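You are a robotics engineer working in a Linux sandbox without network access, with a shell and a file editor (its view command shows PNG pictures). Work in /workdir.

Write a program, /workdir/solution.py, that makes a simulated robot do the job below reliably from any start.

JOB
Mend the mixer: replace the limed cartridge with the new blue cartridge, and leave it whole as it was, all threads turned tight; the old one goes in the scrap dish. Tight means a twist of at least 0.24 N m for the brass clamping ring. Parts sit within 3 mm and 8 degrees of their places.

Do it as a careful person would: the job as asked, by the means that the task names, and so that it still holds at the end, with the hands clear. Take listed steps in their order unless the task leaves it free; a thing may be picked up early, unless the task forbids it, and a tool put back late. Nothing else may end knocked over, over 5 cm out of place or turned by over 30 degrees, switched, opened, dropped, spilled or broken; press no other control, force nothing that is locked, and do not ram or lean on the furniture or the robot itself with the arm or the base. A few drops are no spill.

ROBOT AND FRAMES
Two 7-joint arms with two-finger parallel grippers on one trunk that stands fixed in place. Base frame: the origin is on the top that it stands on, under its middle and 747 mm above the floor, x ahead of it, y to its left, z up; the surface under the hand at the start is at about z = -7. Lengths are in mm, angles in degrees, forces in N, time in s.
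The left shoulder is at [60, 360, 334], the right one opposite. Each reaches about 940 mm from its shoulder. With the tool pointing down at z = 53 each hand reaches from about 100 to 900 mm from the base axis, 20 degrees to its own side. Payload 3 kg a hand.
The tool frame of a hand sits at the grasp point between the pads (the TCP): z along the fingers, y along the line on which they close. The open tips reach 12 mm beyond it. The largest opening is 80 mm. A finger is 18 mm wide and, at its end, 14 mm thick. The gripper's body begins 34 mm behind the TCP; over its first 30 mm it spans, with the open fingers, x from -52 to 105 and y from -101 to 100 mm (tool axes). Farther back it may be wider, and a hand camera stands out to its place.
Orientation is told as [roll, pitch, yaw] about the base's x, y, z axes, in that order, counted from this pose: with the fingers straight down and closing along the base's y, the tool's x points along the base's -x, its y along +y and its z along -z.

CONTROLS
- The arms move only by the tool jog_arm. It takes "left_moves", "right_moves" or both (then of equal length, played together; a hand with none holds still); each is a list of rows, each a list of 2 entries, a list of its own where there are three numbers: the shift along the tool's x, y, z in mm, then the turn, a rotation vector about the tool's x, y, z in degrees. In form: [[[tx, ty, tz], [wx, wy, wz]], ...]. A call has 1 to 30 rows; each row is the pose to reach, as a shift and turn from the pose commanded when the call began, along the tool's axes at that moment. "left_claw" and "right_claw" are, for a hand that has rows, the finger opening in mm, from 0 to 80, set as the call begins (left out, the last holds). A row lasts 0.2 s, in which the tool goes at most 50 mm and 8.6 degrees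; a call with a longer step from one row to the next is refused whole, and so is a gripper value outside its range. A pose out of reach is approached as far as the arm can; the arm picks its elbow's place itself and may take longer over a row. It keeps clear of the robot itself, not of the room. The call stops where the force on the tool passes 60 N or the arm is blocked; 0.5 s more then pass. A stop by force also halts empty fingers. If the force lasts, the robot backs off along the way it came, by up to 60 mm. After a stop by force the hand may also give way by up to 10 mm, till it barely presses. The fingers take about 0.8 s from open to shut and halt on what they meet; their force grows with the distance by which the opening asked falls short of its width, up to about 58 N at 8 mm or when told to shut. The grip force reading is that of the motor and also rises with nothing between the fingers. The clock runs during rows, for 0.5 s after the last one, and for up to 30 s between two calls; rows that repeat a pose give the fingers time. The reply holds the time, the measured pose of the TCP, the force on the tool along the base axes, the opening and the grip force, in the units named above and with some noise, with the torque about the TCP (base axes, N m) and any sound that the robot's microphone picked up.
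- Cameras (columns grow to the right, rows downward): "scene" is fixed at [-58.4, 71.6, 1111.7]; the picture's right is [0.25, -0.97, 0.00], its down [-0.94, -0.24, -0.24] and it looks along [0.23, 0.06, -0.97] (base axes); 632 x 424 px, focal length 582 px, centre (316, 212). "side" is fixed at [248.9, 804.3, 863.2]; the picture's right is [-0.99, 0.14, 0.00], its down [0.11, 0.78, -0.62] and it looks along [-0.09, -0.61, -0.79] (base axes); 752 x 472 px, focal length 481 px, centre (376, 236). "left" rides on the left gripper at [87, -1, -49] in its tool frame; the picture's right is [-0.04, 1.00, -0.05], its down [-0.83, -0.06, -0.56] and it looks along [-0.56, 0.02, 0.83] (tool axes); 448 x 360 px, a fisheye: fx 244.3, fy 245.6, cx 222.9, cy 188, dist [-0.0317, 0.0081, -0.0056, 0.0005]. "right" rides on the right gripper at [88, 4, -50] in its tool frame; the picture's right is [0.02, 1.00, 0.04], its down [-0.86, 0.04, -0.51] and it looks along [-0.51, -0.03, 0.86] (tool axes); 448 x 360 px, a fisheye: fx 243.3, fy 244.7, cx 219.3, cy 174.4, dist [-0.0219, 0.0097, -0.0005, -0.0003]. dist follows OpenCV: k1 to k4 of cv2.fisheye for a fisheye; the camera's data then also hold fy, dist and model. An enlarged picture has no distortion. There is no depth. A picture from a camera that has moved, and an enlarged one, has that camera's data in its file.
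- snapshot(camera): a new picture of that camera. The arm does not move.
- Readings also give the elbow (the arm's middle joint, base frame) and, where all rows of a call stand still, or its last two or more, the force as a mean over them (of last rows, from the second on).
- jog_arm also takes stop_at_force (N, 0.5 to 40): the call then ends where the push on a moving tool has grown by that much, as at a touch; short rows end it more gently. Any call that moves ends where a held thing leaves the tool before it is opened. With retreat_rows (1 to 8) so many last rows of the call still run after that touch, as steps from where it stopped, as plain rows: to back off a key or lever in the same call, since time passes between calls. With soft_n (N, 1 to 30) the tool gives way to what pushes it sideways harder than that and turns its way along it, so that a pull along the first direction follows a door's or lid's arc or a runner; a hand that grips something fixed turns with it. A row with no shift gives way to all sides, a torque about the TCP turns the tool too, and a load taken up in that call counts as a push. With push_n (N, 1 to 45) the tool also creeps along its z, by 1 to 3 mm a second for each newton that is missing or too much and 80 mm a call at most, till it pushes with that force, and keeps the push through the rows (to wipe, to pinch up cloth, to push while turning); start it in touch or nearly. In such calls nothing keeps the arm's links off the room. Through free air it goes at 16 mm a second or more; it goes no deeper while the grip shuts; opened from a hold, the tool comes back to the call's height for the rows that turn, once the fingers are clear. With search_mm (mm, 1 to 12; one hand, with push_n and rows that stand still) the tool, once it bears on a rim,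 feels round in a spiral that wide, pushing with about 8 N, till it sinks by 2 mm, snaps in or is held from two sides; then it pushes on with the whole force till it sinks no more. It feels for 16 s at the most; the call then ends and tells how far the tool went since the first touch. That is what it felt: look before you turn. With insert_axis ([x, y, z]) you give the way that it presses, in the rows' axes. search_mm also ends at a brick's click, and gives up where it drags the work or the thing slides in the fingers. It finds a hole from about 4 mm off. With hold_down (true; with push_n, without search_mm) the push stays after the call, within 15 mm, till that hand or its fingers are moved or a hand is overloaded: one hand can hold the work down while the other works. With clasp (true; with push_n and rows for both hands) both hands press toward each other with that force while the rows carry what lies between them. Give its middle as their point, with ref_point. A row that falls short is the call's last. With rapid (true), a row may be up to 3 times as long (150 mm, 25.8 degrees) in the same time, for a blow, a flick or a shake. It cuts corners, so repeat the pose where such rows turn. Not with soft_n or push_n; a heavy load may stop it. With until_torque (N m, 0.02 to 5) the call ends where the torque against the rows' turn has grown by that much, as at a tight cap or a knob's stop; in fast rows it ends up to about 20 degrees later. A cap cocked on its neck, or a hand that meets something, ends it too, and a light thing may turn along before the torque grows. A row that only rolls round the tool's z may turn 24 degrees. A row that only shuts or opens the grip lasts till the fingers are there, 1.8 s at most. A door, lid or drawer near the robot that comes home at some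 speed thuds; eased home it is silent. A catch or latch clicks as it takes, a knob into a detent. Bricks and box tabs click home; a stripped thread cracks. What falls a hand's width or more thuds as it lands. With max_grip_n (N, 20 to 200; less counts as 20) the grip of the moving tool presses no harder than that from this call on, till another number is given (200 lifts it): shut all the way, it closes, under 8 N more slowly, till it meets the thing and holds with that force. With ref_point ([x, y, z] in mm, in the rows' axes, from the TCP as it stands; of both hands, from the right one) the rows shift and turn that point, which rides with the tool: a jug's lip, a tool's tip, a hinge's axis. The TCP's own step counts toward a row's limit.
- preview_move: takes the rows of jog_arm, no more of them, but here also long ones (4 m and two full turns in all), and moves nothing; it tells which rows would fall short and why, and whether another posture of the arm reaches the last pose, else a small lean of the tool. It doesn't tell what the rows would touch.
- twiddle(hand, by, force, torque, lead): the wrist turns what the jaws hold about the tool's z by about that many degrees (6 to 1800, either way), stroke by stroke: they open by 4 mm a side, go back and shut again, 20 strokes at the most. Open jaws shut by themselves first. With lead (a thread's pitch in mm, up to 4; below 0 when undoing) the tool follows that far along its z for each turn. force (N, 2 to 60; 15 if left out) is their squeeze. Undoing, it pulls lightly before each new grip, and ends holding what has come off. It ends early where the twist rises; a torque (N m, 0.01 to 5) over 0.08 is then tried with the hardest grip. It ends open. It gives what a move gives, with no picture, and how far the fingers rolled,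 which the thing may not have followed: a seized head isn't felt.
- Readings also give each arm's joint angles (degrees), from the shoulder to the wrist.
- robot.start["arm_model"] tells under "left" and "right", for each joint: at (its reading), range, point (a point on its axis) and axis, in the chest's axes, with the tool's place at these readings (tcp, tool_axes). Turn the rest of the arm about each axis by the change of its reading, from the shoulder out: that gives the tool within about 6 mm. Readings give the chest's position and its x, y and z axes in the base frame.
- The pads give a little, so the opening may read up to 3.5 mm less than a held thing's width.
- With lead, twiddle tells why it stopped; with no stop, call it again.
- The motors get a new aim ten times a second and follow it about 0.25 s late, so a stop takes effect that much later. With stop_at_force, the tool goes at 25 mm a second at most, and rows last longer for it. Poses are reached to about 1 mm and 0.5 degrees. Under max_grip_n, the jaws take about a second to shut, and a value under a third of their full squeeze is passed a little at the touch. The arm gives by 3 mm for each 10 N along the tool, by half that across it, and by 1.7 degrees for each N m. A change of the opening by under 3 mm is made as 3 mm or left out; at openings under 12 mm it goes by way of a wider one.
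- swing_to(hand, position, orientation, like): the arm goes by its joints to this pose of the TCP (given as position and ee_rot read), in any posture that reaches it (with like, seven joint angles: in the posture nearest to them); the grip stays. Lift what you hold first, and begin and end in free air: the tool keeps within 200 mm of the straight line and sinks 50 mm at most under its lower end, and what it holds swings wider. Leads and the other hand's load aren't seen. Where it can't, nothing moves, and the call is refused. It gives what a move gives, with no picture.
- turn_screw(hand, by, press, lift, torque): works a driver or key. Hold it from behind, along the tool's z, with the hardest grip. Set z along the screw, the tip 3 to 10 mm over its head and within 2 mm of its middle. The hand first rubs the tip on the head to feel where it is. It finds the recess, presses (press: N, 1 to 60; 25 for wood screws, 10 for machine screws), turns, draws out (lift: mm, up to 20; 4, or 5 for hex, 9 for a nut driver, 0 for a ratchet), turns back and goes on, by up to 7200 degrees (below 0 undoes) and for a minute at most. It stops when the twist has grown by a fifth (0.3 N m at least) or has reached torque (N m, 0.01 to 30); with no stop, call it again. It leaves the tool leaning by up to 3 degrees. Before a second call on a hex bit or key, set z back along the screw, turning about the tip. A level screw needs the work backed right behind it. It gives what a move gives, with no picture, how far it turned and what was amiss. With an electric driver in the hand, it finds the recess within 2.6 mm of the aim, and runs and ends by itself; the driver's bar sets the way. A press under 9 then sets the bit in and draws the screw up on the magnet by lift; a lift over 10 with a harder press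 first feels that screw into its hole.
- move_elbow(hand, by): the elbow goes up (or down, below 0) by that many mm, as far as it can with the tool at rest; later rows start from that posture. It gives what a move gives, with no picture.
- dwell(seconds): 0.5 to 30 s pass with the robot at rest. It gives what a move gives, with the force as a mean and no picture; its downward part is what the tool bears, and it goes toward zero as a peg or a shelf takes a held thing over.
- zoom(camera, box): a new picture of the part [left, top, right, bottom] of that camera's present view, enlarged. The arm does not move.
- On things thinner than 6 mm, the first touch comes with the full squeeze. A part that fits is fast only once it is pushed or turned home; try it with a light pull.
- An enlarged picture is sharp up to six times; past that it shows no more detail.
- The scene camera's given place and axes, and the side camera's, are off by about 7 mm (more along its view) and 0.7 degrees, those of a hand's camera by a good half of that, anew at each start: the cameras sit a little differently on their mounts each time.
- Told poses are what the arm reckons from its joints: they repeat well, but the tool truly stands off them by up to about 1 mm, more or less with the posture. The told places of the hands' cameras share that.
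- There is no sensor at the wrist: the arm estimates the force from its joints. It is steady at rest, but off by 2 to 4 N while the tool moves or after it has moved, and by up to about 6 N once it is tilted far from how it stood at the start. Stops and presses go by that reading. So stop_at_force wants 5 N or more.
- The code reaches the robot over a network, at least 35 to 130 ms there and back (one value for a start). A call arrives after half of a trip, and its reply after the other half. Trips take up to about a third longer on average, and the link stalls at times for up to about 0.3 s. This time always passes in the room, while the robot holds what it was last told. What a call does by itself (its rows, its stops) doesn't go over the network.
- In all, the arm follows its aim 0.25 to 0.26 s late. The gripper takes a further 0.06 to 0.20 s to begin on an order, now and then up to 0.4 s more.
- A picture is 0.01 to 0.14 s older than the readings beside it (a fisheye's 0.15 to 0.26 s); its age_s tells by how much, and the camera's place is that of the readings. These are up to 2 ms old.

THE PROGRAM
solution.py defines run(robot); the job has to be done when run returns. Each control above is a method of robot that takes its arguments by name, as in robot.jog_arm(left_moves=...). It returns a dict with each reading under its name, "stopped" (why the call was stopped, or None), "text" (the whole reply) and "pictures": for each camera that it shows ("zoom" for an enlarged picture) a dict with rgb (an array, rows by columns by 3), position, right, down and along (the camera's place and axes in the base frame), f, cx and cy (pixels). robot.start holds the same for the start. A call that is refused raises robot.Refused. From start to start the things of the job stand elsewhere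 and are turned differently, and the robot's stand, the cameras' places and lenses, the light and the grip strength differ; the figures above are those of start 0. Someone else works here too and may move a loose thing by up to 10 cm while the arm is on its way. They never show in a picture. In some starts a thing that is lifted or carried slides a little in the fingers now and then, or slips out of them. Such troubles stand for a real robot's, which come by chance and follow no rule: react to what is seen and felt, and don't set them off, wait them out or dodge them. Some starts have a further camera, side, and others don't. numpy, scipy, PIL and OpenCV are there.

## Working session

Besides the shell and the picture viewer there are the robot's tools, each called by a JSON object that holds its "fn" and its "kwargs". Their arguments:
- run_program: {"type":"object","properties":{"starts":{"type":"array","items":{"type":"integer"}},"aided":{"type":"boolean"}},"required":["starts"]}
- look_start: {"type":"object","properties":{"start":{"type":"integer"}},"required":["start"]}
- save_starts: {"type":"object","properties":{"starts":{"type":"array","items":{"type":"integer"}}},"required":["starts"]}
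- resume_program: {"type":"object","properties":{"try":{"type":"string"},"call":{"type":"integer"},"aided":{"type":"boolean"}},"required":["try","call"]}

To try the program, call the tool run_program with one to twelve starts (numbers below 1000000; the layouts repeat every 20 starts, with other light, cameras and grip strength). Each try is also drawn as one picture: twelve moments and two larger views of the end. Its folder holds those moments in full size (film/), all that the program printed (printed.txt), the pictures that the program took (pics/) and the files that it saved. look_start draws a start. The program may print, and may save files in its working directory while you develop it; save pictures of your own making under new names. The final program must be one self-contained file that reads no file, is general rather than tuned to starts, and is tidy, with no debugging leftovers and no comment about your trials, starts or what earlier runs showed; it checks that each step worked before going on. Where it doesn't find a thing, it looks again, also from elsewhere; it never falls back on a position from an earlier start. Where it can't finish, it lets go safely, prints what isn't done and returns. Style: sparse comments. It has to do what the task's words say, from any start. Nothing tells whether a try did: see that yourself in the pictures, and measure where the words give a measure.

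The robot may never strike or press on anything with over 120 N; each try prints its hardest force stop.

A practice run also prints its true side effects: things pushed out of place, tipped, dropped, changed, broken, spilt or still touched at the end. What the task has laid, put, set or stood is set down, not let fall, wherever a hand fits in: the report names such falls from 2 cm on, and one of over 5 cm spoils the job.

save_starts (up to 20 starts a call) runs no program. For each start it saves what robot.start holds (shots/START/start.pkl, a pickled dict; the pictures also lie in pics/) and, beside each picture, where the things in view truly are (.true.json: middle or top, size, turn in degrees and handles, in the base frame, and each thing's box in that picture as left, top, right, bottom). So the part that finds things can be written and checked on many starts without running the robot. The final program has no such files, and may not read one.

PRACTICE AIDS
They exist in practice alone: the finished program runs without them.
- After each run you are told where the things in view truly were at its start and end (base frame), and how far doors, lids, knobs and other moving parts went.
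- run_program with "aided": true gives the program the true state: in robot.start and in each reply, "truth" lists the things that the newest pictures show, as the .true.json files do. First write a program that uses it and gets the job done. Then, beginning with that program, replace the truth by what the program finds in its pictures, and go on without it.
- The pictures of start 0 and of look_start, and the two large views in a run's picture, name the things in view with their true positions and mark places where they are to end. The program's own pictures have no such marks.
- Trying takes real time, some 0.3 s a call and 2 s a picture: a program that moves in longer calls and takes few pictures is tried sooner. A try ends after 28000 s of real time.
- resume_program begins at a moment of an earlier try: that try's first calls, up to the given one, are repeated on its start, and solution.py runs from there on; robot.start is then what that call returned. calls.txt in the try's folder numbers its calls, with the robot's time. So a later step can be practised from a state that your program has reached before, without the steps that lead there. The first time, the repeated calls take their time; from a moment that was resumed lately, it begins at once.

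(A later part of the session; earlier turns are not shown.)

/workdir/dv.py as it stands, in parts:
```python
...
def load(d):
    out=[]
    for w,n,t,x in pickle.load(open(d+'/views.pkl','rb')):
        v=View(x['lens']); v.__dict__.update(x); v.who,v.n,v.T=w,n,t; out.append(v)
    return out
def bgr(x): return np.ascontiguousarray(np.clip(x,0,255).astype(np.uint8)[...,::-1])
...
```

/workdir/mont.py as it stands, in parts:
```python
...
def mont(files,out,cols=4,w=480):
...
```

```bash
cd /workdir && cat src/i_job.py; cat e_drop.py; cat ev.py; cat sc.py
```

```text
class Job(Hands):
    """The steps of the repair. Each can be begun again after a mishap."""
    HALF_PITCH = 0.85
    TIGHT = 0.24

    def work_loose(self):
        """Pulls upward, rocking more and more, till the held part comes."""
        arm, start, (p, R) = self.arm, self.arm.p[2], self.arm.aim
        arm.heard = ''
        for pull, sway in ((4, 0), (6, 0), (6, 1.2), (7, 2.2), (7, 3.2), (9, 3.2), (9, 4.2), (11, 5), (13, 5)):
            arm.rock(at_height(p, arm.p[2] + pull), R, sway)
            if 'pop' in arm.heard or arm.p[2] - start > 3:
                dbg('  loose', self.held.name, pull, sway, arm.heard)
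                return
        arm.follow([(at_height(p, arm.p[2]), R)])
        raise Trouble(f'the {self.held.name} does not come off')

    def ring_pose(self, wrist, lifted):
        """A grip on two flats of the ring, near to that wrist angle."""
        ring, front = self.scene.ring, self.scene.front
        flat = front + 15 + 30 * ((self.arm.mid_yaw(ring.seat) + wrist - front) // 30)
        return ring.seat + max(ring.grip, lifted + TIPS + 4) * UP, down(flat)

    def regrip_ring(self, wrist, lifted, squeeze):
        arm, ring = self.arm, self.scene.ring
        p, R = self.ring_pose(wrist, lifted)
        arm.twist(arm.polar(*arm.aim)[3] - arm.polar(p, R)[3], p[2] - arm.aim[0][2], 23)
        arm.go(p, R, within=0.7)
        ring.foot, ring.axes = ring.seat + lifted * UP, upright(self.scene.front)
        self.close(ring, ring.width, squeeze)

    def unscrew(self):
        """Half turns till a light pull lifts the ring."""
        arm, lead = self.arm, self.HALF_PITCH * self.scene.scale
        lifted = self.held.foot[2] - self.held.seat[2]
        for strokes in range(13):
            start = arm.p[2]
            arm.shift(3.5 * UP)
            if arm.p[2] - start > 2.3:
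                dbg('  undone', strokes)
                return
            arm.shift(-3.5 * UP)
            self.open(12)
            self.regrip_ring(-90, min(lifted + strokes * lead, 7), 25 if 1 < strokes < 9 else 70)
            arm.twist(-180, lead)
        raise Trouble('the ring does not come off')

    def pick_up(self, part, hold):
        scene = self.scene
        self.take(part, hold)
        if scene.on_mixer(part.middle):
            if part is scene.ring:
                self.unscrew()
            else:
                self.work_loose()
        self.lift_clear()

    def put_aside(self, part):
        """Stands the part on a free place; one that has fallen over is turned up as far as the hand can lean."""
        leans = range(-177, 180, 3) if part.fallen else (0,) if part.fitted else (0, 25, -25, 40, 60)
        for tilt in (0, 20, 80, 90, 100) if part.fallen else (0,):
            goals = self.aside(part, tilt)
            if hold := self.plan(part, goals, leans):
                self.pick_up(part, hold)
                self.set_down(goals)
                return True
        return False

    def make_room(self, part):
        """Moves away a part that stands close by this one."""
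        scene = self.scene
        for other in (scene.lever, scene.shroud, scene.ring, scene.new):
            if other is not part and not other.fitted and cdist(part.surface(), other.surface()).min() < 30:
                self.locate(other)
                if self.put_aside(other):
                    return
        raise Trouble(f'the hand cannot get at the {part.name}')

    def fetch(self, part, goals):
        """Picks the part up square, so that it can go to one of the goals; by way of a free place if need be."""
        for again in range(5):
            hold = (self.locate(part) or again) and part.tilt < 8 and self.plan(part, goals, (0,), 70)
            if hold:
                return self.pick_up(part, hold)
            if not self.put_aside(part):
                self.make_room(part)
        raise Trouble(f'there is no good hold on the {part.name}')

    def take_off(self, part):
        if not part.fitted:
            self.locate(part)
        if self.scene.on_mixer(part.middle) and not self.put_aside(part):
            raise Trouble(f'the hand cannot get at the {part.name}')

    def scrap_old(self):
        scene, old = self.scene, self.scene.old

        def goals(height=4):
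            return [(scene.dish + height * UP, upright(front)) for front in range(0, 360, 15)]

        for _ in range(3):
            if not old.fitted:
                self.locate(old)
                self.locate_dish()
                if length((old.middle - scene.dish)[:2]) < 25:
                    return
            self.pick_up(old, self.plan(old, goals()))
            self.carry(*self.easiest(goals(130)))
            self.locate_dish()
            self.set_down(goals())
        raise Trouble('the limed cartridge does not stay in the dish')

    def feel_in(self, part, short, effort):
        """Feels for the way in with a light push: round about, or by turning where the lug bears on the neck."""
        arm, (p, R), push = self.arm, self.arm.aim, 11 * effort if part.slender else 10
        if part.slender and abs(short - self.scene.LUG_DEPTH * self.scene.scale) < 2:
            arm.follow([(p, turn(15 * effort * np.sin(a) * UP) @ R) for a in np.linspace(0, 2 * np.pi, 30)], push_n=push)
        else:
            arm.wait(2, push_n=push, search_mm=4)

    def put_on(self, part, fronts, proud):
        """Fetches the part and lowers it into place; returns by how much, less than proud, it stands over its seat."""
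        arm, scene, force = self.arm, self.scene, 15 if part.slender else 7
        goals = [(part.seat, upright(front)) for front in fronts]
        self.fetch(part, goals)
        axes = self.ring_pose(90, 0)[1] @ self.hold.R.T if part is scene.ring else self.easiest(goals)[1]
        for effort in (1, 2, 3):
            self.carry(self.entry(part), upright(heading(axes[:, 0])), 0.5)
            arm.heard = ''
            short = self.lower(part.seat[2], force)
            dbg('  on', part.name, round(short, 1), arm.heard, self.held_pose()[0] - part.seat)
            if short > proud:
                self.feel_in(part, short, effort)
                short = self.lower(part.seat[2], force)
                dbg('  on2', round(short, 1), arm.heard, self.held_pose()[0] - part.seat)
            if short < proud or 'snap' in arm.heard:
                return short
            self.lift_clear()
        raise Trouble(f'the {part.name} does not go on')

    def press_home(self, part, fronts, opening):
        """Sets the part on and presses it with the fingertips till it snaps in; the cartridge, till it is down."""
        arm, top = self.arm, part.seat + (part.shape.height + TIPS) * UP

        def home():
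            return arm.p[2] < top[2] + 1.5 if part.slender else 'snap' in arm.heard

        self.put_on(part, fronts, 4)
        self.let_go()
        if not home():
            R, inward = down(heading(-arm.R[:, 0])), unit((arm.shoulder - top) * [1, 1, 0])
            arm.go(top + 30 * UP, R, claw=opening)
            arm.go(top + 9 * UP, within=0.7)
            arm.touches(top - 6 * UP, R, 6, 1.5)
            dbg('  touch', arm.heard, arm.force, arm.p - top)
            for _ in range(14):
                if home() or arm.force[2] > 49:
                    break
                arm.shift(2 * (0.17 * inward - UP), 1)
            dbg('  press', arm.heard, arm.force, arm.p - top)
        part.fitted = home()
        arm.shift(70 * UP)
        if not part.fitted:
            raise Trouble(f'the {part.name} does not go home')
        part.foot = part.seat

    def tighten(self, lead):
        """One stroke of up to half a turn; returns the twist that the ring bore."""
        arm = self.arm
        free = arm.twist(180, -lead, 6, until_torque=2 * self.TIGHT)
        twists = [arm.torque]
        while not free and len(twists) < 7 and twists[-1] < 2.3 * self.TIGHT:
            arm.twist(1.5)
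            twists.append(arm.torque)
        self.open(12)
        dbg('  tq', round(90 - arm.polar(*arm.aim)[3]), twists, arm.torque)
        return max(twists) - arm.torque

    def fit_ring(self):
        ring, scale = self.scene.ring, self.scene.scale
        lifted, lead = self.put_on(ring, range(0, 360, 30), 6.4 * scale), self.HALF_PITCH * scale
        ring.foot = ring.seat
        for strokes in range(12):
            if strokes:
                self.regrip_ring(90, max(0, lifted - strokes * lead), 40 if strokes < 9 else 70)
            if self.tighten(lead) > 1.5 * self.TIGHT:
                ring.fitted = strokes > 2
                break
        dbg('  tight', strokes)
        self.arm.shift(55 * UP)
        if not ring.fitted:
            raise Trouble('the ring does not run on its thread')

    def steps(self):
        return [('find the mixer, the dish and the new cartridge', self.survey),
                ('take off the lever', lambda: self.take_off(self.scene.lever)),
                ('take off the shroud', lambda: self.take_off(self.scene.shroud)),
                ('unscrew the clamping ring', lambda: self.take_off(self.scene.ring)),
                ('put the limed cartridge in the scrap dish', self.scrap_old),
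                ('put in the blue cartridge', lambda: self.press_home(self.scene.new, [self.scene.front], 0)),
                ('screw the clamping ring tight', self.fit_ring),
                ('put on the shroud', lambda: self.press_home(self.scene.shroud, range(0, 360, 30), 20 * self.scene.scale)),
                ('put on the lever', lambda: self.press_home(self.scene.lever, [self.scene.front], 0))]

    def attempt(self, name, step):
        for _ in range(4):
            try:
                step()
                return True
            except (Trouble, self.robot.Refused) as trouble:
                dbg('!', f'{name}: {trouble}'[:150])
            with suppress(Trouble, self.robot.Refused):
                self.recover()
        return False


def run(robot):
    job = Job(robot)
    steps = job.steps()
    while steps and job.attempt(*steps[0]):
        steps.pop(0)
    with suppress(Trouble, robot.Refused):
        job.park(job.arm)
    dbg('TROUBLE Not done: ' + '; '.join(name for name, _ in steps[:1]) if steps else 'DONE')

def dev_run(robot):
    seed=int(abs(robot.start['right_position'][0]*977+robot.start['pictures']['scene']['position'][2]*131))
    rng=np.random.default_rng(seed+SALT)
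    todo={name:rng.integers(0,2) for name in rng.choice(NAMES,COUNT,replace=False)}
    old=Eyes.travel
    def travel(self,p,R,claw=None,within=3.0):
        arm=self.arm
        if self.held and self.held.name in todo and length((p-arm.p)[:2])>60:
            todo[self.held.name]-=1+self.held.slender
            if todo[self.held.name]<0:
                del todo[self.held.name]
                def follow(poses,claw=None,**o):
                    del arm.follow
                    k=rng.integers(0,len(poses)-2); w=arm.width
                    if k: arm.follow(poses[:k])
                    arm.follow(poses[k:k+3],w+4); arm.wait(4,0)
                    dbg('! DROP',self.held.name,arm.p)
                    arm.stopped='dropped: the held thing left the tool'
                    return False
                arm.follow=follow
        old(self,p,R,claw,within)
    Eyes.travel=travel
    _job(robot)
_job=run
import sys,re
d=sys.argv[1]; n=int(sys.argv[2]) if len(sys.argv)>2 else 14; skip=int(sys.argv[3]) if len(sys.argv)>3 else 0
T={}; on=False; out=[]; pv=0
for i,l in enumerate(open('runs/%s/log.txt'%d),1):
    l=l.rstrip()
    m=re.match(r'\s+T (.*?) (\[.*?\]) y(\S+) t(\S+)',l)
    if m: T[m[1]]='%s y%s t%s'%(m[2].replace('.0',''),m[3].replace('.0',''),m[4])
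    if 'fall short' in l: pv+=1
    if l.startswith('#### !'): on=True
    if on and l.startswith('####') and not re.match(r'#### +(hold|tq|still|dish|lug|touch|press|undone|loose|set -?[0-2]\.)',l):
        s=re.sub(r' +',' ',l[5:]).replace(' cartridge','').replace('the ','').replace('[ ','[').replace(' ]',']')
        if 'was dropped' in s: continue
        if s.startswith('!') and ':' in s: s='!'+s.split(':',1)[1]
        if s.startswith('locate'):
            s+=' T '+' '.join(v for k,v in T.items() if s.split()[1] in k)
        out.append('%d %s'%(i,s[:135])+(' (%d short)'%pv if pv else '')); pv=0
print('==',d); print('\n'.join(out[skip:skip+n]))
from dv import *
class A(Arm):
    def __init__(s,side):
        s.side=side; s.shoulder=np.array([60.,360*side,0]); s.aim=(np.array([300.,0,300]),down(0))
def rebuild(d,call=10**9):
    V=load('runs/'+d); L=open('runs/'+d+'/log.txt').read()
    import re
    c=[float(x) for x in re.search(r'#### cap \[(.*)\] (\S+) (\S+)',L).expand(r'\1 \2 \3').split()]
    ov=[v for v in V if v.who.startswith('overviews')][:3]; fixed=[v for v in V if v.who.startswith('scene_view')][0]
    arm=A(-1); sc=Scene(np.array(c[:3]),c[3],c[4],(arm,A(1)))
    T0=V[8].T; T=[v for v in V if v.n<=call][-1].T
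    sc.bench=Bench(ov+[fixed],sc.level); sc.dish=at_height(T['scrap dish']['top'],sc.level)
    for place, radius in ((sc.base, 115), (sc.dish, 88), (np.array(T0['blue cartridge']['centre']), 45)): sc.bench.forget(place, radius)
    for p,n in zip(sc.parts,('mixer lever','chrome shroud','brass clamping ring','limed cartridge','blue cartridge')):
        if n in T and T[n]['centre'][2]<70:
            p.foot=at_height(T[n]['centre'],sc.level); p.axes=upright(T[n]['yaw']-90); p.fitted=False
            if p is sc.lever: p.foot=p.foot-33*sc.scale*p.axes[:,0]
    h=Job.__new__(Job); h.arm,h.scene=arm,sc
    return h,sc,arm,V
```

```bash
cd /workdir && ls runs | tail -15; for s in 62 68 71 70; do python3 ev.py $(ls runs | grep "^054" | grep "$s\$") 14; done
```

```text
053_start59
053_start60
053_start61
054_start62
054_start63
054_start64
054_start65
054_start66
054_start67
054_start68
054_start69
054_start70
054_start71
054_start72
054_start73
== 054_start62
325 ! DROP blue [236.9 79.7 98.1] (50 short)
345 locate blue [184.3 96.1 2.7] [0.8 -0.6 -0.] [-52.4 16.6 13.2] 0.41 T [213, 71, 3] y54 t90 (5 short)
349 plan blue 117 [369.7 -25. 8.5] [1. -0. -0.2] (2 short)
394 locate blue [354.3 -24.4 3.3] [0.5 -0.9 -0.] [4.1 1. 2.1] 0.44 T [371, -58, 4] y-151 t90 (1 short)
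396 plan blue 21 [354.1 -25. 53.3] [0.9 -0. -0.5]
400 ! blue has moved
416 locate blue [354.2 -24.3 3.5] [0.5 -0.9 -0.] [-0.1 0.1 0.2] 0.45 T [371, -58, 4] y-151 t90 (1 short)
418 plan blue 21 [353.5 -25. 53.3] [0.9 -0. -0.5]
458 locate blue [351.3 -16.3 -9.8] [0. 0. 1.] [1. 8.7 1.3] 0.51 T [349, -15, 28] y-111 t0 (2 short)
463 plan blue 2 [265.9 205.7 134.5] [0. 0. -1.] (2 short)
495  on blue -0.1 [0.3 0.4 -0.1]
515 locate ring [455.6 90.1 -10.7] [0. 0. 1.] [0.1 0.1 -1.6] 0.5 T [455, 90, -3] y-90 t0 (1 short)
519 plan ring 0 [265.9 205.7 118.3] [0. 0. -1.] (2 short)
547  on ring 4.0 [-0.1 0.2 4.]
== 054_start68
67 ! DROP lever [302.7 148. 207.5]
81 locate lever [279.7 148.6 25.4] [0.8 -0.1 -0.6] [-22.9 0.6 31.6] 0.27 T [331, 328, 7] y-58 t180 (2 short)
100 locate lever [301.3 310.3 19.5] [-0. 0. -1.] [-1.3 162.3 25.7] 0.5 T [331, 328, 7] y-58 t180 (2 short)
102 plan shroud 0 [250. 235. 14.4] [0. 0. -1.]
135 plan ring 0 [520. -20. 12.3] [0. 0. -1.]
194 plan limed 0 [213.4 -73.7 60.7] [0. 0. -1.]
241 locate limed [216. -73.3 -3.5] [0. 0. 1.] [0.2 0.2 -1.4] 0.65 T [214, -74, 37] y-90 t0
258 locate blue [387. -22.2 -6.8] [0. 0. 1.] [3. 1.8 -0.7] 0.61 T  (2 short)
262 plan blue 15 [323.4 91.9 143.] [0. 0. -1.] (1 short)
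280 ! DROP blue [364.6 26.6 194.8]
298 locate blue [368.5 28.6 -6.3] [0. 0. 1.] [3.9 2.7 -0.1] 0.16 T [323, -110, 6] y16 t90 (3 short)
318 locate blue [313.8 -70.9 6.6] [0.3 -1. -0.] [-50.8 -96.8 12.8] 0.56 T [323, -110, 6] y16 t90 (1 short)
320 plan blue 21 [359.4 -70. 59.2] [0.9 -0. -0.5]
359 locate blue [354.5 -69.2 -6.8] [0. 0. 1.] [0.2 0.2 0.5] 0.65 T [352, -69, 33] y-109 t0 (1 short)
== 054_start71
170 ! DROP ring [368. -14.1 270.4]
184 locate ring [357.4 -41.1 13.7] [-0.4 -0.9 0.2] [-10.5 -27. 17.8] 0.34 T [474, -17, 3] y162 t180
200 locate ring [348.2 -159.3 14.7] [-0.9 0.5 -0.1] [-19.8 -145.2 18.8] 0.34 T [474, -17, 3] y162 t180
211 locate ring [279.8 -125.3 14.2] [-0.7 0.4 0.5] [-88.1 -111.2 18.4] 0.34 T [474, -17, 3] y162 t180 (1 short)
223 locate ring [391.5 -102.9 7.5] [-0.8 0.4 0.4] [23.6 -88.8 11.7] 0.35 T [474, -17, 3] y162 t180 (2 short)
233 locate ring [328. -49.1 18.7] [0.3 0.9 0.] [-39.9 -35. 22.9] 0.28 T [474, -17, 3] y162 t180
243 locate ring [335.9 -151.4 17.3] [0.9 -0.5 -0.] [-32.1 -137.4 21.5] 0.26 T [474, -17, 3] y162 t180
256 locate ring [286.1 17. 34.1] [0. -0.8 -0.6] [-81.8 31.1 38.3] 0.27 T [474, -17, 3] y162 t180 (3 short)
267 locate ring [286.3 93. 96.7] [0.4 -0.2 0.9] [-81.6 107.1 100.9] 0.28 T [474, -17, 3] y162 t180 (1 short)
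268 ! ring is not to be found
280 locate ring [359.8 -41.4 20.5] [-0.5 -0.8 0.3] [-8.2 -27.4 24.7] 0.29 T [474, -17, 3] y162 t180
296 locate ring [344.2 -159.1 23.6] [-0.8 0.4 -0.5] [-23.8 -145. 27.7] 0.28 T [474, -17, 3] y162 t180
309 locate ring [277.4 -121.9 15.9] [-0.9 0.4 0.3] [-90.5 -107.8 20.1] 0.27 T [474, -17, 3] y162 t180 (1 short)
319 locate ring [368.7 -91.8 11.8] [0.9 -0.5 0.] [0.8 -77.7 16.] 0.27 T [474, -17, 3] y162 t180
== 054_start70
64 ! DROP lever [355.3 -98.8 186.9]
80 locate lever [382.9 -96.7 -4.9] [0. 0. 1.] [27.9 2.1 0.1] 0.16 T [381, -233, 10] y-178 t90
96 locate lever [412.9 -245.4 13.7] [-0.1 1. -0.] [57.8 -146.6 18.8] 0.52 T [381, -233, 10] y-178 t90
98 plan shroud 0 [450. -125. 11.5] [0. 0. -1.]
134 plan ring 0 [460. 5. 11.5] [0. 0. -1.] (1 short)
199 plan limed 9 [215.2 -173.7 58.] [0.4 0.1 -0.9]
253 locate limed [215.5 -169.9 -1.1] [0. 0. 1.] [-0.4 1.7 -0.2] 0.57 T [215, -171, 34] y-14 t0
269 locate blue [248.3 100.6 -4.1] [0. 0. 1.] [2.3 4.6 0.9] 0.59 T  (1 short)
272 plan blue 0 [303.6 -48.7 127.6] [0. 0. -1.]
291 ! DROP blue [293.7 -3.3 176.5]
310 locate blue [302.6 -33.7 19.4] [-0. -0. 1.] [8.7 -30.8 24.4] 0.26 T [254, 144, 7] y11 t90 (4 short)
333 locate blue [249.9 178.5 7.9] [0.2 -1. -0.] [-44. 181.5 13.] 0.52 T [254, 144, 7] y11 t90 (4 short)
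335 plan blue 31 [527.5 -66.4 54.4] [1. -0. -0.2]
374 locate blue [524.5 -64.3 -4.2] [0. 0. 1.] [-0.6 0.2 -0.6] 0.6 T [524, -62, 30] y168 t0
```

```bash
cd /workdir && cat dv.py b.sh rep.sh lg.sh sub.py mont.py; sed -n 1,40p t11.py
```

```text
import pickle,glob,time,sys,os
from mont import mont
for f in sorted(glob.glob('/workdir/src/[a-y]_*.py')): exec(open(f).read())
np.set_printoptions(precision=2,suppress=True,linewidth=200)
def load(d):
    out=[]
    for w,n,t,x in pickle.load(open(d+'/views.pkl','rb')):
        v=View(x['lens']); v.__dict__.update(x); v.who,v.n,v.T=w,n,t; out.append(v)
    return out
def bgr(x): return np.ascontiguousarray(np.clip(x,0,255).astype(np.uint8)[...,::-1])
def g3(x): return bgr(np.dstack([x]*3))
cd /workdir; cat src/[a-y]_*.py $1 src/z_dev.py > solution.py; python3 -m py_compile solution.py
# rep.sh pattern [run]: grep the dbg lines of the last batch
n=${2:-$(ls runs | tail -1 | cut -d_ -f1)}
for d in $(ls -d runs/${n}_* | sort -t t -k3 -n); do echo "== ${d##*/}: $(grep -E "^#### +($1)" $d/log.txt | cut -c6-170 | tr -s ' ' | tr '\n' '|')"; done
# lg.sh rundir from to : log lines, shortened
sed -n "$2,$3p" runs/$1/log.txt | sed 's/ q\[[^]]*\] / /; s/jog_arm r//; s/<attempt[a-z_<]*//; s/<<lambda>//; s/stopped in row [0-9]* (right hand)/STOP/' | cut -c1-${4:-190}
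def sub(f,a,b,n=1):
    f='/workdir/src/'+f; s=open(f).read(); assert a in s,(f,a); open(f,'w').write(s.replace(a,b) if n==0 else s.replace(a,b,n))
def cut(f,a,b,new):
    f='/workdir/src/'+f; s=open(f).read(); i=s.index(a); j=s.index(b,i) if b else len(s); open(f,'w').write(s[:i]+new+s[j:])
import sys,cv2,numpy as np
def mont(files,out,cols=4,w=480):
    ims=[]
    for f in files:
        im=cv2.imread(f) if isinstance(f,str) else f
        h=int(im.shape[0]*w/im.shape[1]); ims.append(cv2.resize(im,(w,h),interpolation=cv2.INTER_AREA if w<im.shape[1] else cv2.INTER_CUBIC))
    H=max(i.shape[0] for i in ims)
    rows=(len(ims)+cols-1)//cols
    M=np.zeros((rows*H,cols*w,3),np.uint8)
    for k,i in enumerate(ims):
        M[k//cols*H:k//cols*H+i.shape[0],k%cols*w:(k%cols+1)*w]=i
        if isinstance(files[k],str): cv2.putText(M,files[k][-32:],(k%cols*w+3,k//cols*H+14),0,0.45,(0,255,255),1)
    cv2.imwrite(out,M)
if __name__=='__main__':
    mont(sys.argv[4:],sys.argv[1],int(sys.argv[2]),int(sys.argv[3]))
# add in-hand samples, then print mean edge profiles per feature
from t10 import *
import re
def inhand(S):
    # grasp pose from the log: first 'close' after the 'take' view
    for d in sorted(glob.glob('runs/037*')):
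        V=load(d); L=open(d+'/log.txt').read().split('\n')
        for k in S:
            for v,foot,s,fr,tag in list(S[k]):
                if tag!='take': continue
                w=[w for w in V if w.n==v.n and np.allclose(w.eye,v.eye)]
                if not w: continue
                c=[l for l in L if re.match(r'\d+ close',l) and v.n<int(l.split()[0])<v.n+9]
                if not c: continue
                m=re.search(r' p(\[.*?\]) (\[.*?\])',c[0]); p=np.array(eval(m[1])); r=eval(m[2]); R=down(r[2],r[1],r[0])
                for u in [u for u in V if u.n>v.n][:2]:
                    if u.who.startswith('check_hold'):
                        q,Q=u.tool; T=Q@R.T
                        S[k].append((u,q+T@(foot-p),s,T@turn(fr*UP),'hand'))
    for k in S: S[k]=[(v,f,s,fr if np.ndim(fr) else turn(fr*UP),t) for v,f,s,fr,t in S[k]]
    return S
def draw(v,sh,foot,axes,k=2,size=.56):
    im=cv2.resize(bgr(v.rgb),None,fx=k,fy=k,interpolation=cv2.INTER_CUBIC)
    P,N=sh.outline(np.array(foot,float),axes,v.eye); uv=v.project(P); uv=(uv[v.inside(uv)&~v.behind_hand(P)]+.5)*k-.5
    for q in uv: cv2.circle(im,tuple(np.round(q*4).astype(int)),5,(0,255,0),-1,cv2.LINE_AA,2)
    c=(uv.min(0)+uv.max(0))/2; h=(uv.max(0)-uv.min(0)).max()*size
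    return cv2.getRectSubPix(im,(int(2*h),int(2*h)),tuple(map(float,c)))
SH=dict(lever=LEVER,shroud=SHROUD,ring=RING,cart=CARTRIDGE)
if __name__=='__main__':
    S=inhand(loadS()); pickle.dump({k:[(v.__dict__,*r) for v,*r in x] for k,x in S.items()},open('/tmp/S.pkl','wb'))
    ims=[]
    for k in S:
        for tag,i in (('tab',1),('take',1),('hand',2)):
            v,f,s,ax,_=[x for x in S[k] if x[4]==tag][i]; ims.append(draw(v,SH[k].scaled(s),f,ax))
    mont([ims[i] for i in (0,3,6,9,1,4,7,10,2,5,8,11)],'/tmp/m.png',4,450)
```

```bash
cd /workdir && python3 ev.py 054_start62 30 14 | grep -v "locate lever.* 0\.[12]" ; python3 ev.py 054_start68 16 14 | tail -10;  python3 ev.py 054_start71 40 14 | grep -v "locate ring.* 0\.[123]"; cat runs/054_start62/*.txt | grep -i -E "side effect|pushed|dropped" | grep -v "^[0-9#]" | head
```

```text
== 054_start62
601  tight 5
612 locate shroud [429.4 187.1 -10.] [0. 0. 1.] [-0.6 2.4 -0.1] 0.41 T [429, 187, 2] y-90 t0
616 plan shroud 1 [265.9 205.7 118.3] [0. 0. -1.] (2 short)
646  on shroud 0.7 [0.3 0.3 0.7]
676 locate lever [360.5 70.1 -10.5] [0. 0. 1.] [-0.1 -0.1 -0.9] 0.45 T [327, 65, 4] y-82 t0
679 plan lever 4 [265.9 205.7 147.8] [0. 0. -1.] (1 short)
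697 ! DROP lever [349.9 89.7 197.3]
798 locate lever [259.2 206.3 100.6] [0.3 -0. 0.9] [-90.5 116.6 111.1] 0.3 T [326, 28, 4] y-62 t0
799 ! lever is not to be found
902 ! lever is not to be found
512 locate shroud [251.2 237. -7.2] [0. 0. 1.] [0.3 0.3 -1.1] 0.6 T [251, 236, 6] y-90 t0 (7 short)
514 plan shroud 0 [323.4 91.9 127.7] [0. 0. -1.]
544  on shroud 0.4 [0.2 -0.1 0.4]
580 locate lever [300.7 310.1 20.] [0. 0. -1.] [-0.7 -0.3 0.5] 0.53 T [331, 328, 7] y-58 t180
601 ! hand cannot get at lever (18 short)
622 locate lever [301.3 310.6 19.4] [-0. -0. -1.] [0.6 0.5 -0.6] 0.5 T [331, 328, 7] y-58 t180 (8 short)
645 ! hand cannot get at lever (20 short)
666 locate lever [301.4 310.4 19.7] [-0. -0. -1.] [0.2 -0.2 0.3] 0.51 T [331, 328, 7] y-58 t180 (8 short)
689 ! hand cannot get at lever (20 short)
710 locate lever [301.1 310.6 19.3] [-0. -0. -1.] [-0.3 0.2 -0.3] 0.49 T [331, 328, 7] y-58 t180 (8 short)
== 054_start71
349 locate ring [475. -16.8 8.7] [-0. -0. -1.] [107.1 -2.7 12.8] 0.59 T [474, -17, 3] y162 t180
351 plan limed 0 [316.2 -74.4 59.4] [0. 0. -1.]
400 locate limed [324.4 -106.2 -0.3] [0. 0. 1.] [-0.1 -0.1 0.] 0.51 T [322, -106, 37] y-104 t0
418 locate blue [163.6 -98.7 -3.9] [0. 0. 1.] [-1.4 0.3 0.3] 0.55 T  (1 short)
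421 plan blue 10 [287.9 96.2 135.7] [0. 0. -1.]
443 ! DROP blue [246.4 40.5 185.5]
460 locate blue [246.1 3.4 70.5] [-0.6 0.1 -0.8] [-0.5 -36.9 74.7] 0.22 T [196, 11, 7] y169 t90
483 locate blue [190.5 -25.2 8.3] [0.2 1. -0.] [-56.1 -65.5 12.5] 0.48 T [196, 11, 7] y169 t90 (4 short)
485 plan blue 64 [497.3 -144.8 22.8] [1. -0. 0.3]
528 locate blue [443. -172.1 7.8] [0.9 0.5 0.] [-2.3 3.2 1.3] 0.49 T [474, -153, 7] y120 t90 (3 short)
530 plan blue 53 [448.1 -176.8 57.9] [1. -0. -0.3]
548 ! blue cannot be brought to its place (6 short)
574 locate blue [447.6 -176.6 8.3] [0.8 0.5 -0.] [-27.1 -22.8 12.5] 0.46 T [477, -156, 8] y122 t90 (6 short)
586 plan blue 72 [445. -179.6 57.9] [0.9 -0. -0.5] (10 short)
631 locate blue [445.1 -174.5 -3.7] [0. 0. 1.] [0.3 0.4 -0.4] 0.5 T [443, -174, 33] y-111 t0 (3 short)
634 plan blue 0 [287.9 96.2 135.7] [0. 0. -1.]
665  on blue -0.0 [0.6 0.6 -0.]
685 locate ring [475.1 -16.8 8.7] [0. -0. -1.] [0.1 0. 0.] 0.58 T [474, -17, 3] y162 t180 (1 short)
687 plan ring 141 [448.1 -176.8 19.2] [0.4 -0. 0.9]
727 locate ring [442.4 -187.7 16.3] [-0.8 0.5 0.] [-3.5 -12.2 -1.9] 0.48 T [436, -185, 17] y57 t90
735 plan ring 32 [448.9 -175. 16.9] [1. -0. -0.2] (6 short)
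771 locate ring [414.6 -152.4 9.1] [0. 0. -1.] [-30. 22.1 -6.3] 0.56 T [414, -153, 3] y36 t180
772 ! hand cannot get at ring
794 ! hand cannot get at ring (8 short)
808 ! hand cannot get at ring
826 ! hand cannot get at ring (4 short)
830 TROUBLE Not done: screw clamping ring tight
! put in the blue cartridge: the right hand was dropped: the held thing left the tool
! put on the lever: the right hand was dropped: the held thing left the tool
```

```bash
cd /workdir && grep -l "left the tool\|slipped" runs/0[45]*/log.txt | grep -v "^runs/054" | while read f; do echo "$f: $(grep -E '^#### (!|DONE|TROUBLE)' $f | cut -c6-90 | head -3 | tr '\n' '|') $(grep -E '^#### (DONE|TROUBLE)' $f | cut -c6-50)"; done; ls runs | cut -d_ -f1 | uniq -c | tail -18
```

```text
runs/053_start43/log.txt: ! take off the shroud: the right hand was stopped in row 18 (right hand): the held th|DONE| DONE
runs/053_start55/log.txt: ! put in the blue cartridge: the right hand was stopped in row 16 (right hand): the h|! put in the blue cartridge: the hand cannot get at the blue cartridge|! put in the blue cartridge: the hand cannot get at the blue cartridge| TROUBLE Not done: put in the blue cartridge
      8 037
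      1 038
      2 039
      2 040
     12 041
      1 042
      1 043
      1 044
      1 045
      1 046
      1 047
      1 048
      1 049
      1 050
      1 051
      1 052
     12 053
     12 054
```

```bash
cd /workdir && grep -n "T scrap dish" runs/054_start62/log.txt runs/054_start71/log.txt | cut -c1-120; python3 ev.py 054_start62 30 20 | head -12; ls start0/pics; ls runs/054_start62 | head
```

```text
runs/054_start62/log.txt:218:        T scrap dish [211.0, -17.0, -6.0] y-132.0 tNone zNone
runs/054_start62/log.txt:224:        T scrap dish [212.0, -17.0, -6.0] y-132.0 tNone zNone
runs/054_start62/log.txt:358:        T scrap dish [186.0, -88.0, -6.0] y-102.0 tNone zNone
runs/054_start71/log.txt:167:        T scrap dish [324.0, -108.0, 0.0] y-118.0 tNone zNone
runs/054_start71/log.txt:386:        T scrap dish [324.0, -107.0, 0.0] y-118.0 tNone zNone
== 054_start62
697 ! DROP lever [349.9 89.7 197.3]
709 locate lever [370.9 59.2 -11.2] [0. 0. 1.] [21.3 -30.6 -0.7] 0.19 T [326, 28, 4] y-62 t0
729 locate lever [181. -45.7 -10.8] [0. 0. 1.] [-168.7 -135.4 -0.3] 0.27 T [326, 28, 4] y-62 t0 (4 short)
745 locate lever [113.7 147.8 -10.6] [0. 0. 1.] [-236. 58.1 -0.] 0.1 T [326, 28, 4] y-62 t0 (6 short)
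755 locate lever [158.4 -121.9 3.2] [-0.8 0.3 0.6] [-191.3 -211.7 13.7] 0.26 T [326, 28, 4] y-62 t0
765 locate lever [204.4 -132.1 -10.8] [0. 0. 1.] [-145.3 -221.8 -0.3] 0.18 T [326, 28, 4] y-62 t0
777 locate lever [261.4 -7.7 -11.3] [0. 0. 1.] [-88.2 -97.5 -0.7] 0.22 T [326, 28, 4] y-62 t0 (2 short)
788 locate lever [243. 17.6 23.5] [-0.5 -0.7 0.5] [-106.7 -72.2 34.] 0.18 T [326, 28, 4] y-62 t0 (1 short)
798 locate lever [259.2 206.3 100.6] [0.3 -0. 0.9] [-90.5 116.6 111.1] 0.3 T [326, 28, 4] y-62 t0
799 ! lever is not to be found
811 locate lever [370.9 59.5 -10.7] [0. 0. 1.] [21.2 -30.3 -0.2] 0.18 T [326, 28, 4] y-62 t0
000_left.json
000_left.png
000_right.json
000_right.png
000_scene.json
000_scene.png
000_side.json
000_side.png
calls.txt
film
film.png
log.txt
pics
printed.txt
solution.py
views.pkl
```

```bash
cd /workdir && sh lg.sh 054_start62 345 366 200; grep -n "T scrap" runs/054_start71/log.txt; python3 - <<'E'
from sc import *
for d,c in (('054_start62',600),('054_start71',120)):
    V=load('runs/'+d); ov=[v for v in V if v.who.startswith('overviews')]
    print([v.n for v in ov])
    a=ov[:3]; b=[v for v in ov if v.n>c][:3]
    mont([bgr(v.rgb) for v in a+b],'/tmp/m_%s.png'%d[-2:],3,560)
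E
```

```text
#### locate blue cartridge [184.3  96.1   2.7] [ 0.8 -0.6 -0. ] [-52.4  16.6  13.2] 0.41
267 plan<put_aside<fetch<put_on preview_move right right hand would fall short: row 25, 26, 27, 28 (row 25: joint 2, 7 at its end (1 is at the shoulder); short by 4.0 mm and 51.0 degrees; another post
268 plan<put_aside<fetch<put_on preview_move right right hand would fall short: row 25, 26, 27, 28 (row 25: joint 2, 7 at its end (1 is at the shoulder); short by 4.0 mm and 50.0 degrees; another post
269 plan<put_aside<fetch<put_on preview_move right every row is in reach
#### plan blue cartridge 117 [369.7 -25.    8.5] [ 1.  -0.  -0.2]
270 travel<travel<take<pick_up  t326.7 {'right_claw': 48.0} p[201.0, 82.7, 60.0] [0.1, -12.7, 141.5] F[0.8, -2.1, 0.7] Tz-0.26 w47.8/0.1  
271 take<pick_up<put_aside<fetch zoom
####   still blue cartridge [-0.9  0.8 -0.3] 0.59
272 take<pick_up<put_aside<fetch  t330.2 {'stop_at_force': 12} p[200.4, 82.8, 9.0] [0.1, -12.6, 141.5] F[-1.0, -2.1, 0.6] Tz-0.17 w47.8/0.0  
273 take<pick_up<put_aside<fetch  t331.3  p[200.7, 82.9, 5.4] [0.0, -12.6, 141.5] F[-0.6, -1.6, 0.2] Tz-0.09 w47.8/0.1  
274 close<take<pick_up<put_aside  t332.5 {'max_grip_n': 70, 'right_claw': 0.0} p[200.7, 82.8, 5.4] [0.0, -12.6, 141.5] F[-0.3, -1.3, 0.7] Tz-0.08 w24.4/57.9  
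        T blue cartridge [215.0, 69.0, 3.0] y-130.0 t90 z[-10.0, 17.0]
        T limed cartridge [189.0, -54.0, 32.0] y-78.0 t0 z[-6.0, 71.0]
        T scrap dish [186.0, -88.0, -6.0] y-102.0 tNone zNone
        T red scrap dish [186.0, -88.0, 1.0] y-102.0 t0 z[-10.0, 11.0]
275 lift_clear<pick_up<put_aside<fetch  t333.7  p[200.7, 82.9, 24.9] [0.0, -12.6, 141.5] F[-1.7, 0.2, 0.7] Tz-0.27 w24.4/57.7  
        T blue cartridge [215.0, 69.0, 23.0] y-131.0 t90 z[9.0, 36.0]
276 check_hold<lift_clear<pick_up<put_aside zoom
####   hold 13 [ 1.7 -0.2 -1.2] [0.  0.5 0.7] 0.58 0.3
277 easiest<set_down<put_aside<fetch preview_move right every row is in reach
278 travel<travel<carry<set_down  t338.1  p[359.8, -43.4, 38.0] [0.0, -2.0, 119.6] F[-0.5, -0.6, 1.9] Tz-0.08 w24.2/57.9  
        T blue cartridge [368.0, -61.0, 40.0] y-73.0 t79 z[19.0, 60.0]
167:        T scrap dish [324.0, -108.0, 0.0] y-118.0 tNone zNone
386:        T scrap dish [324.0, -107.0, 0.0] y-118.0 tNone zNone
[6, 8, 10, 517, 519, 521, 610, 612, 614, 704, 706, 708]
[6, 8, 10, 146, 148, 150, 233, 235, 237, 373, 375, 377]
```

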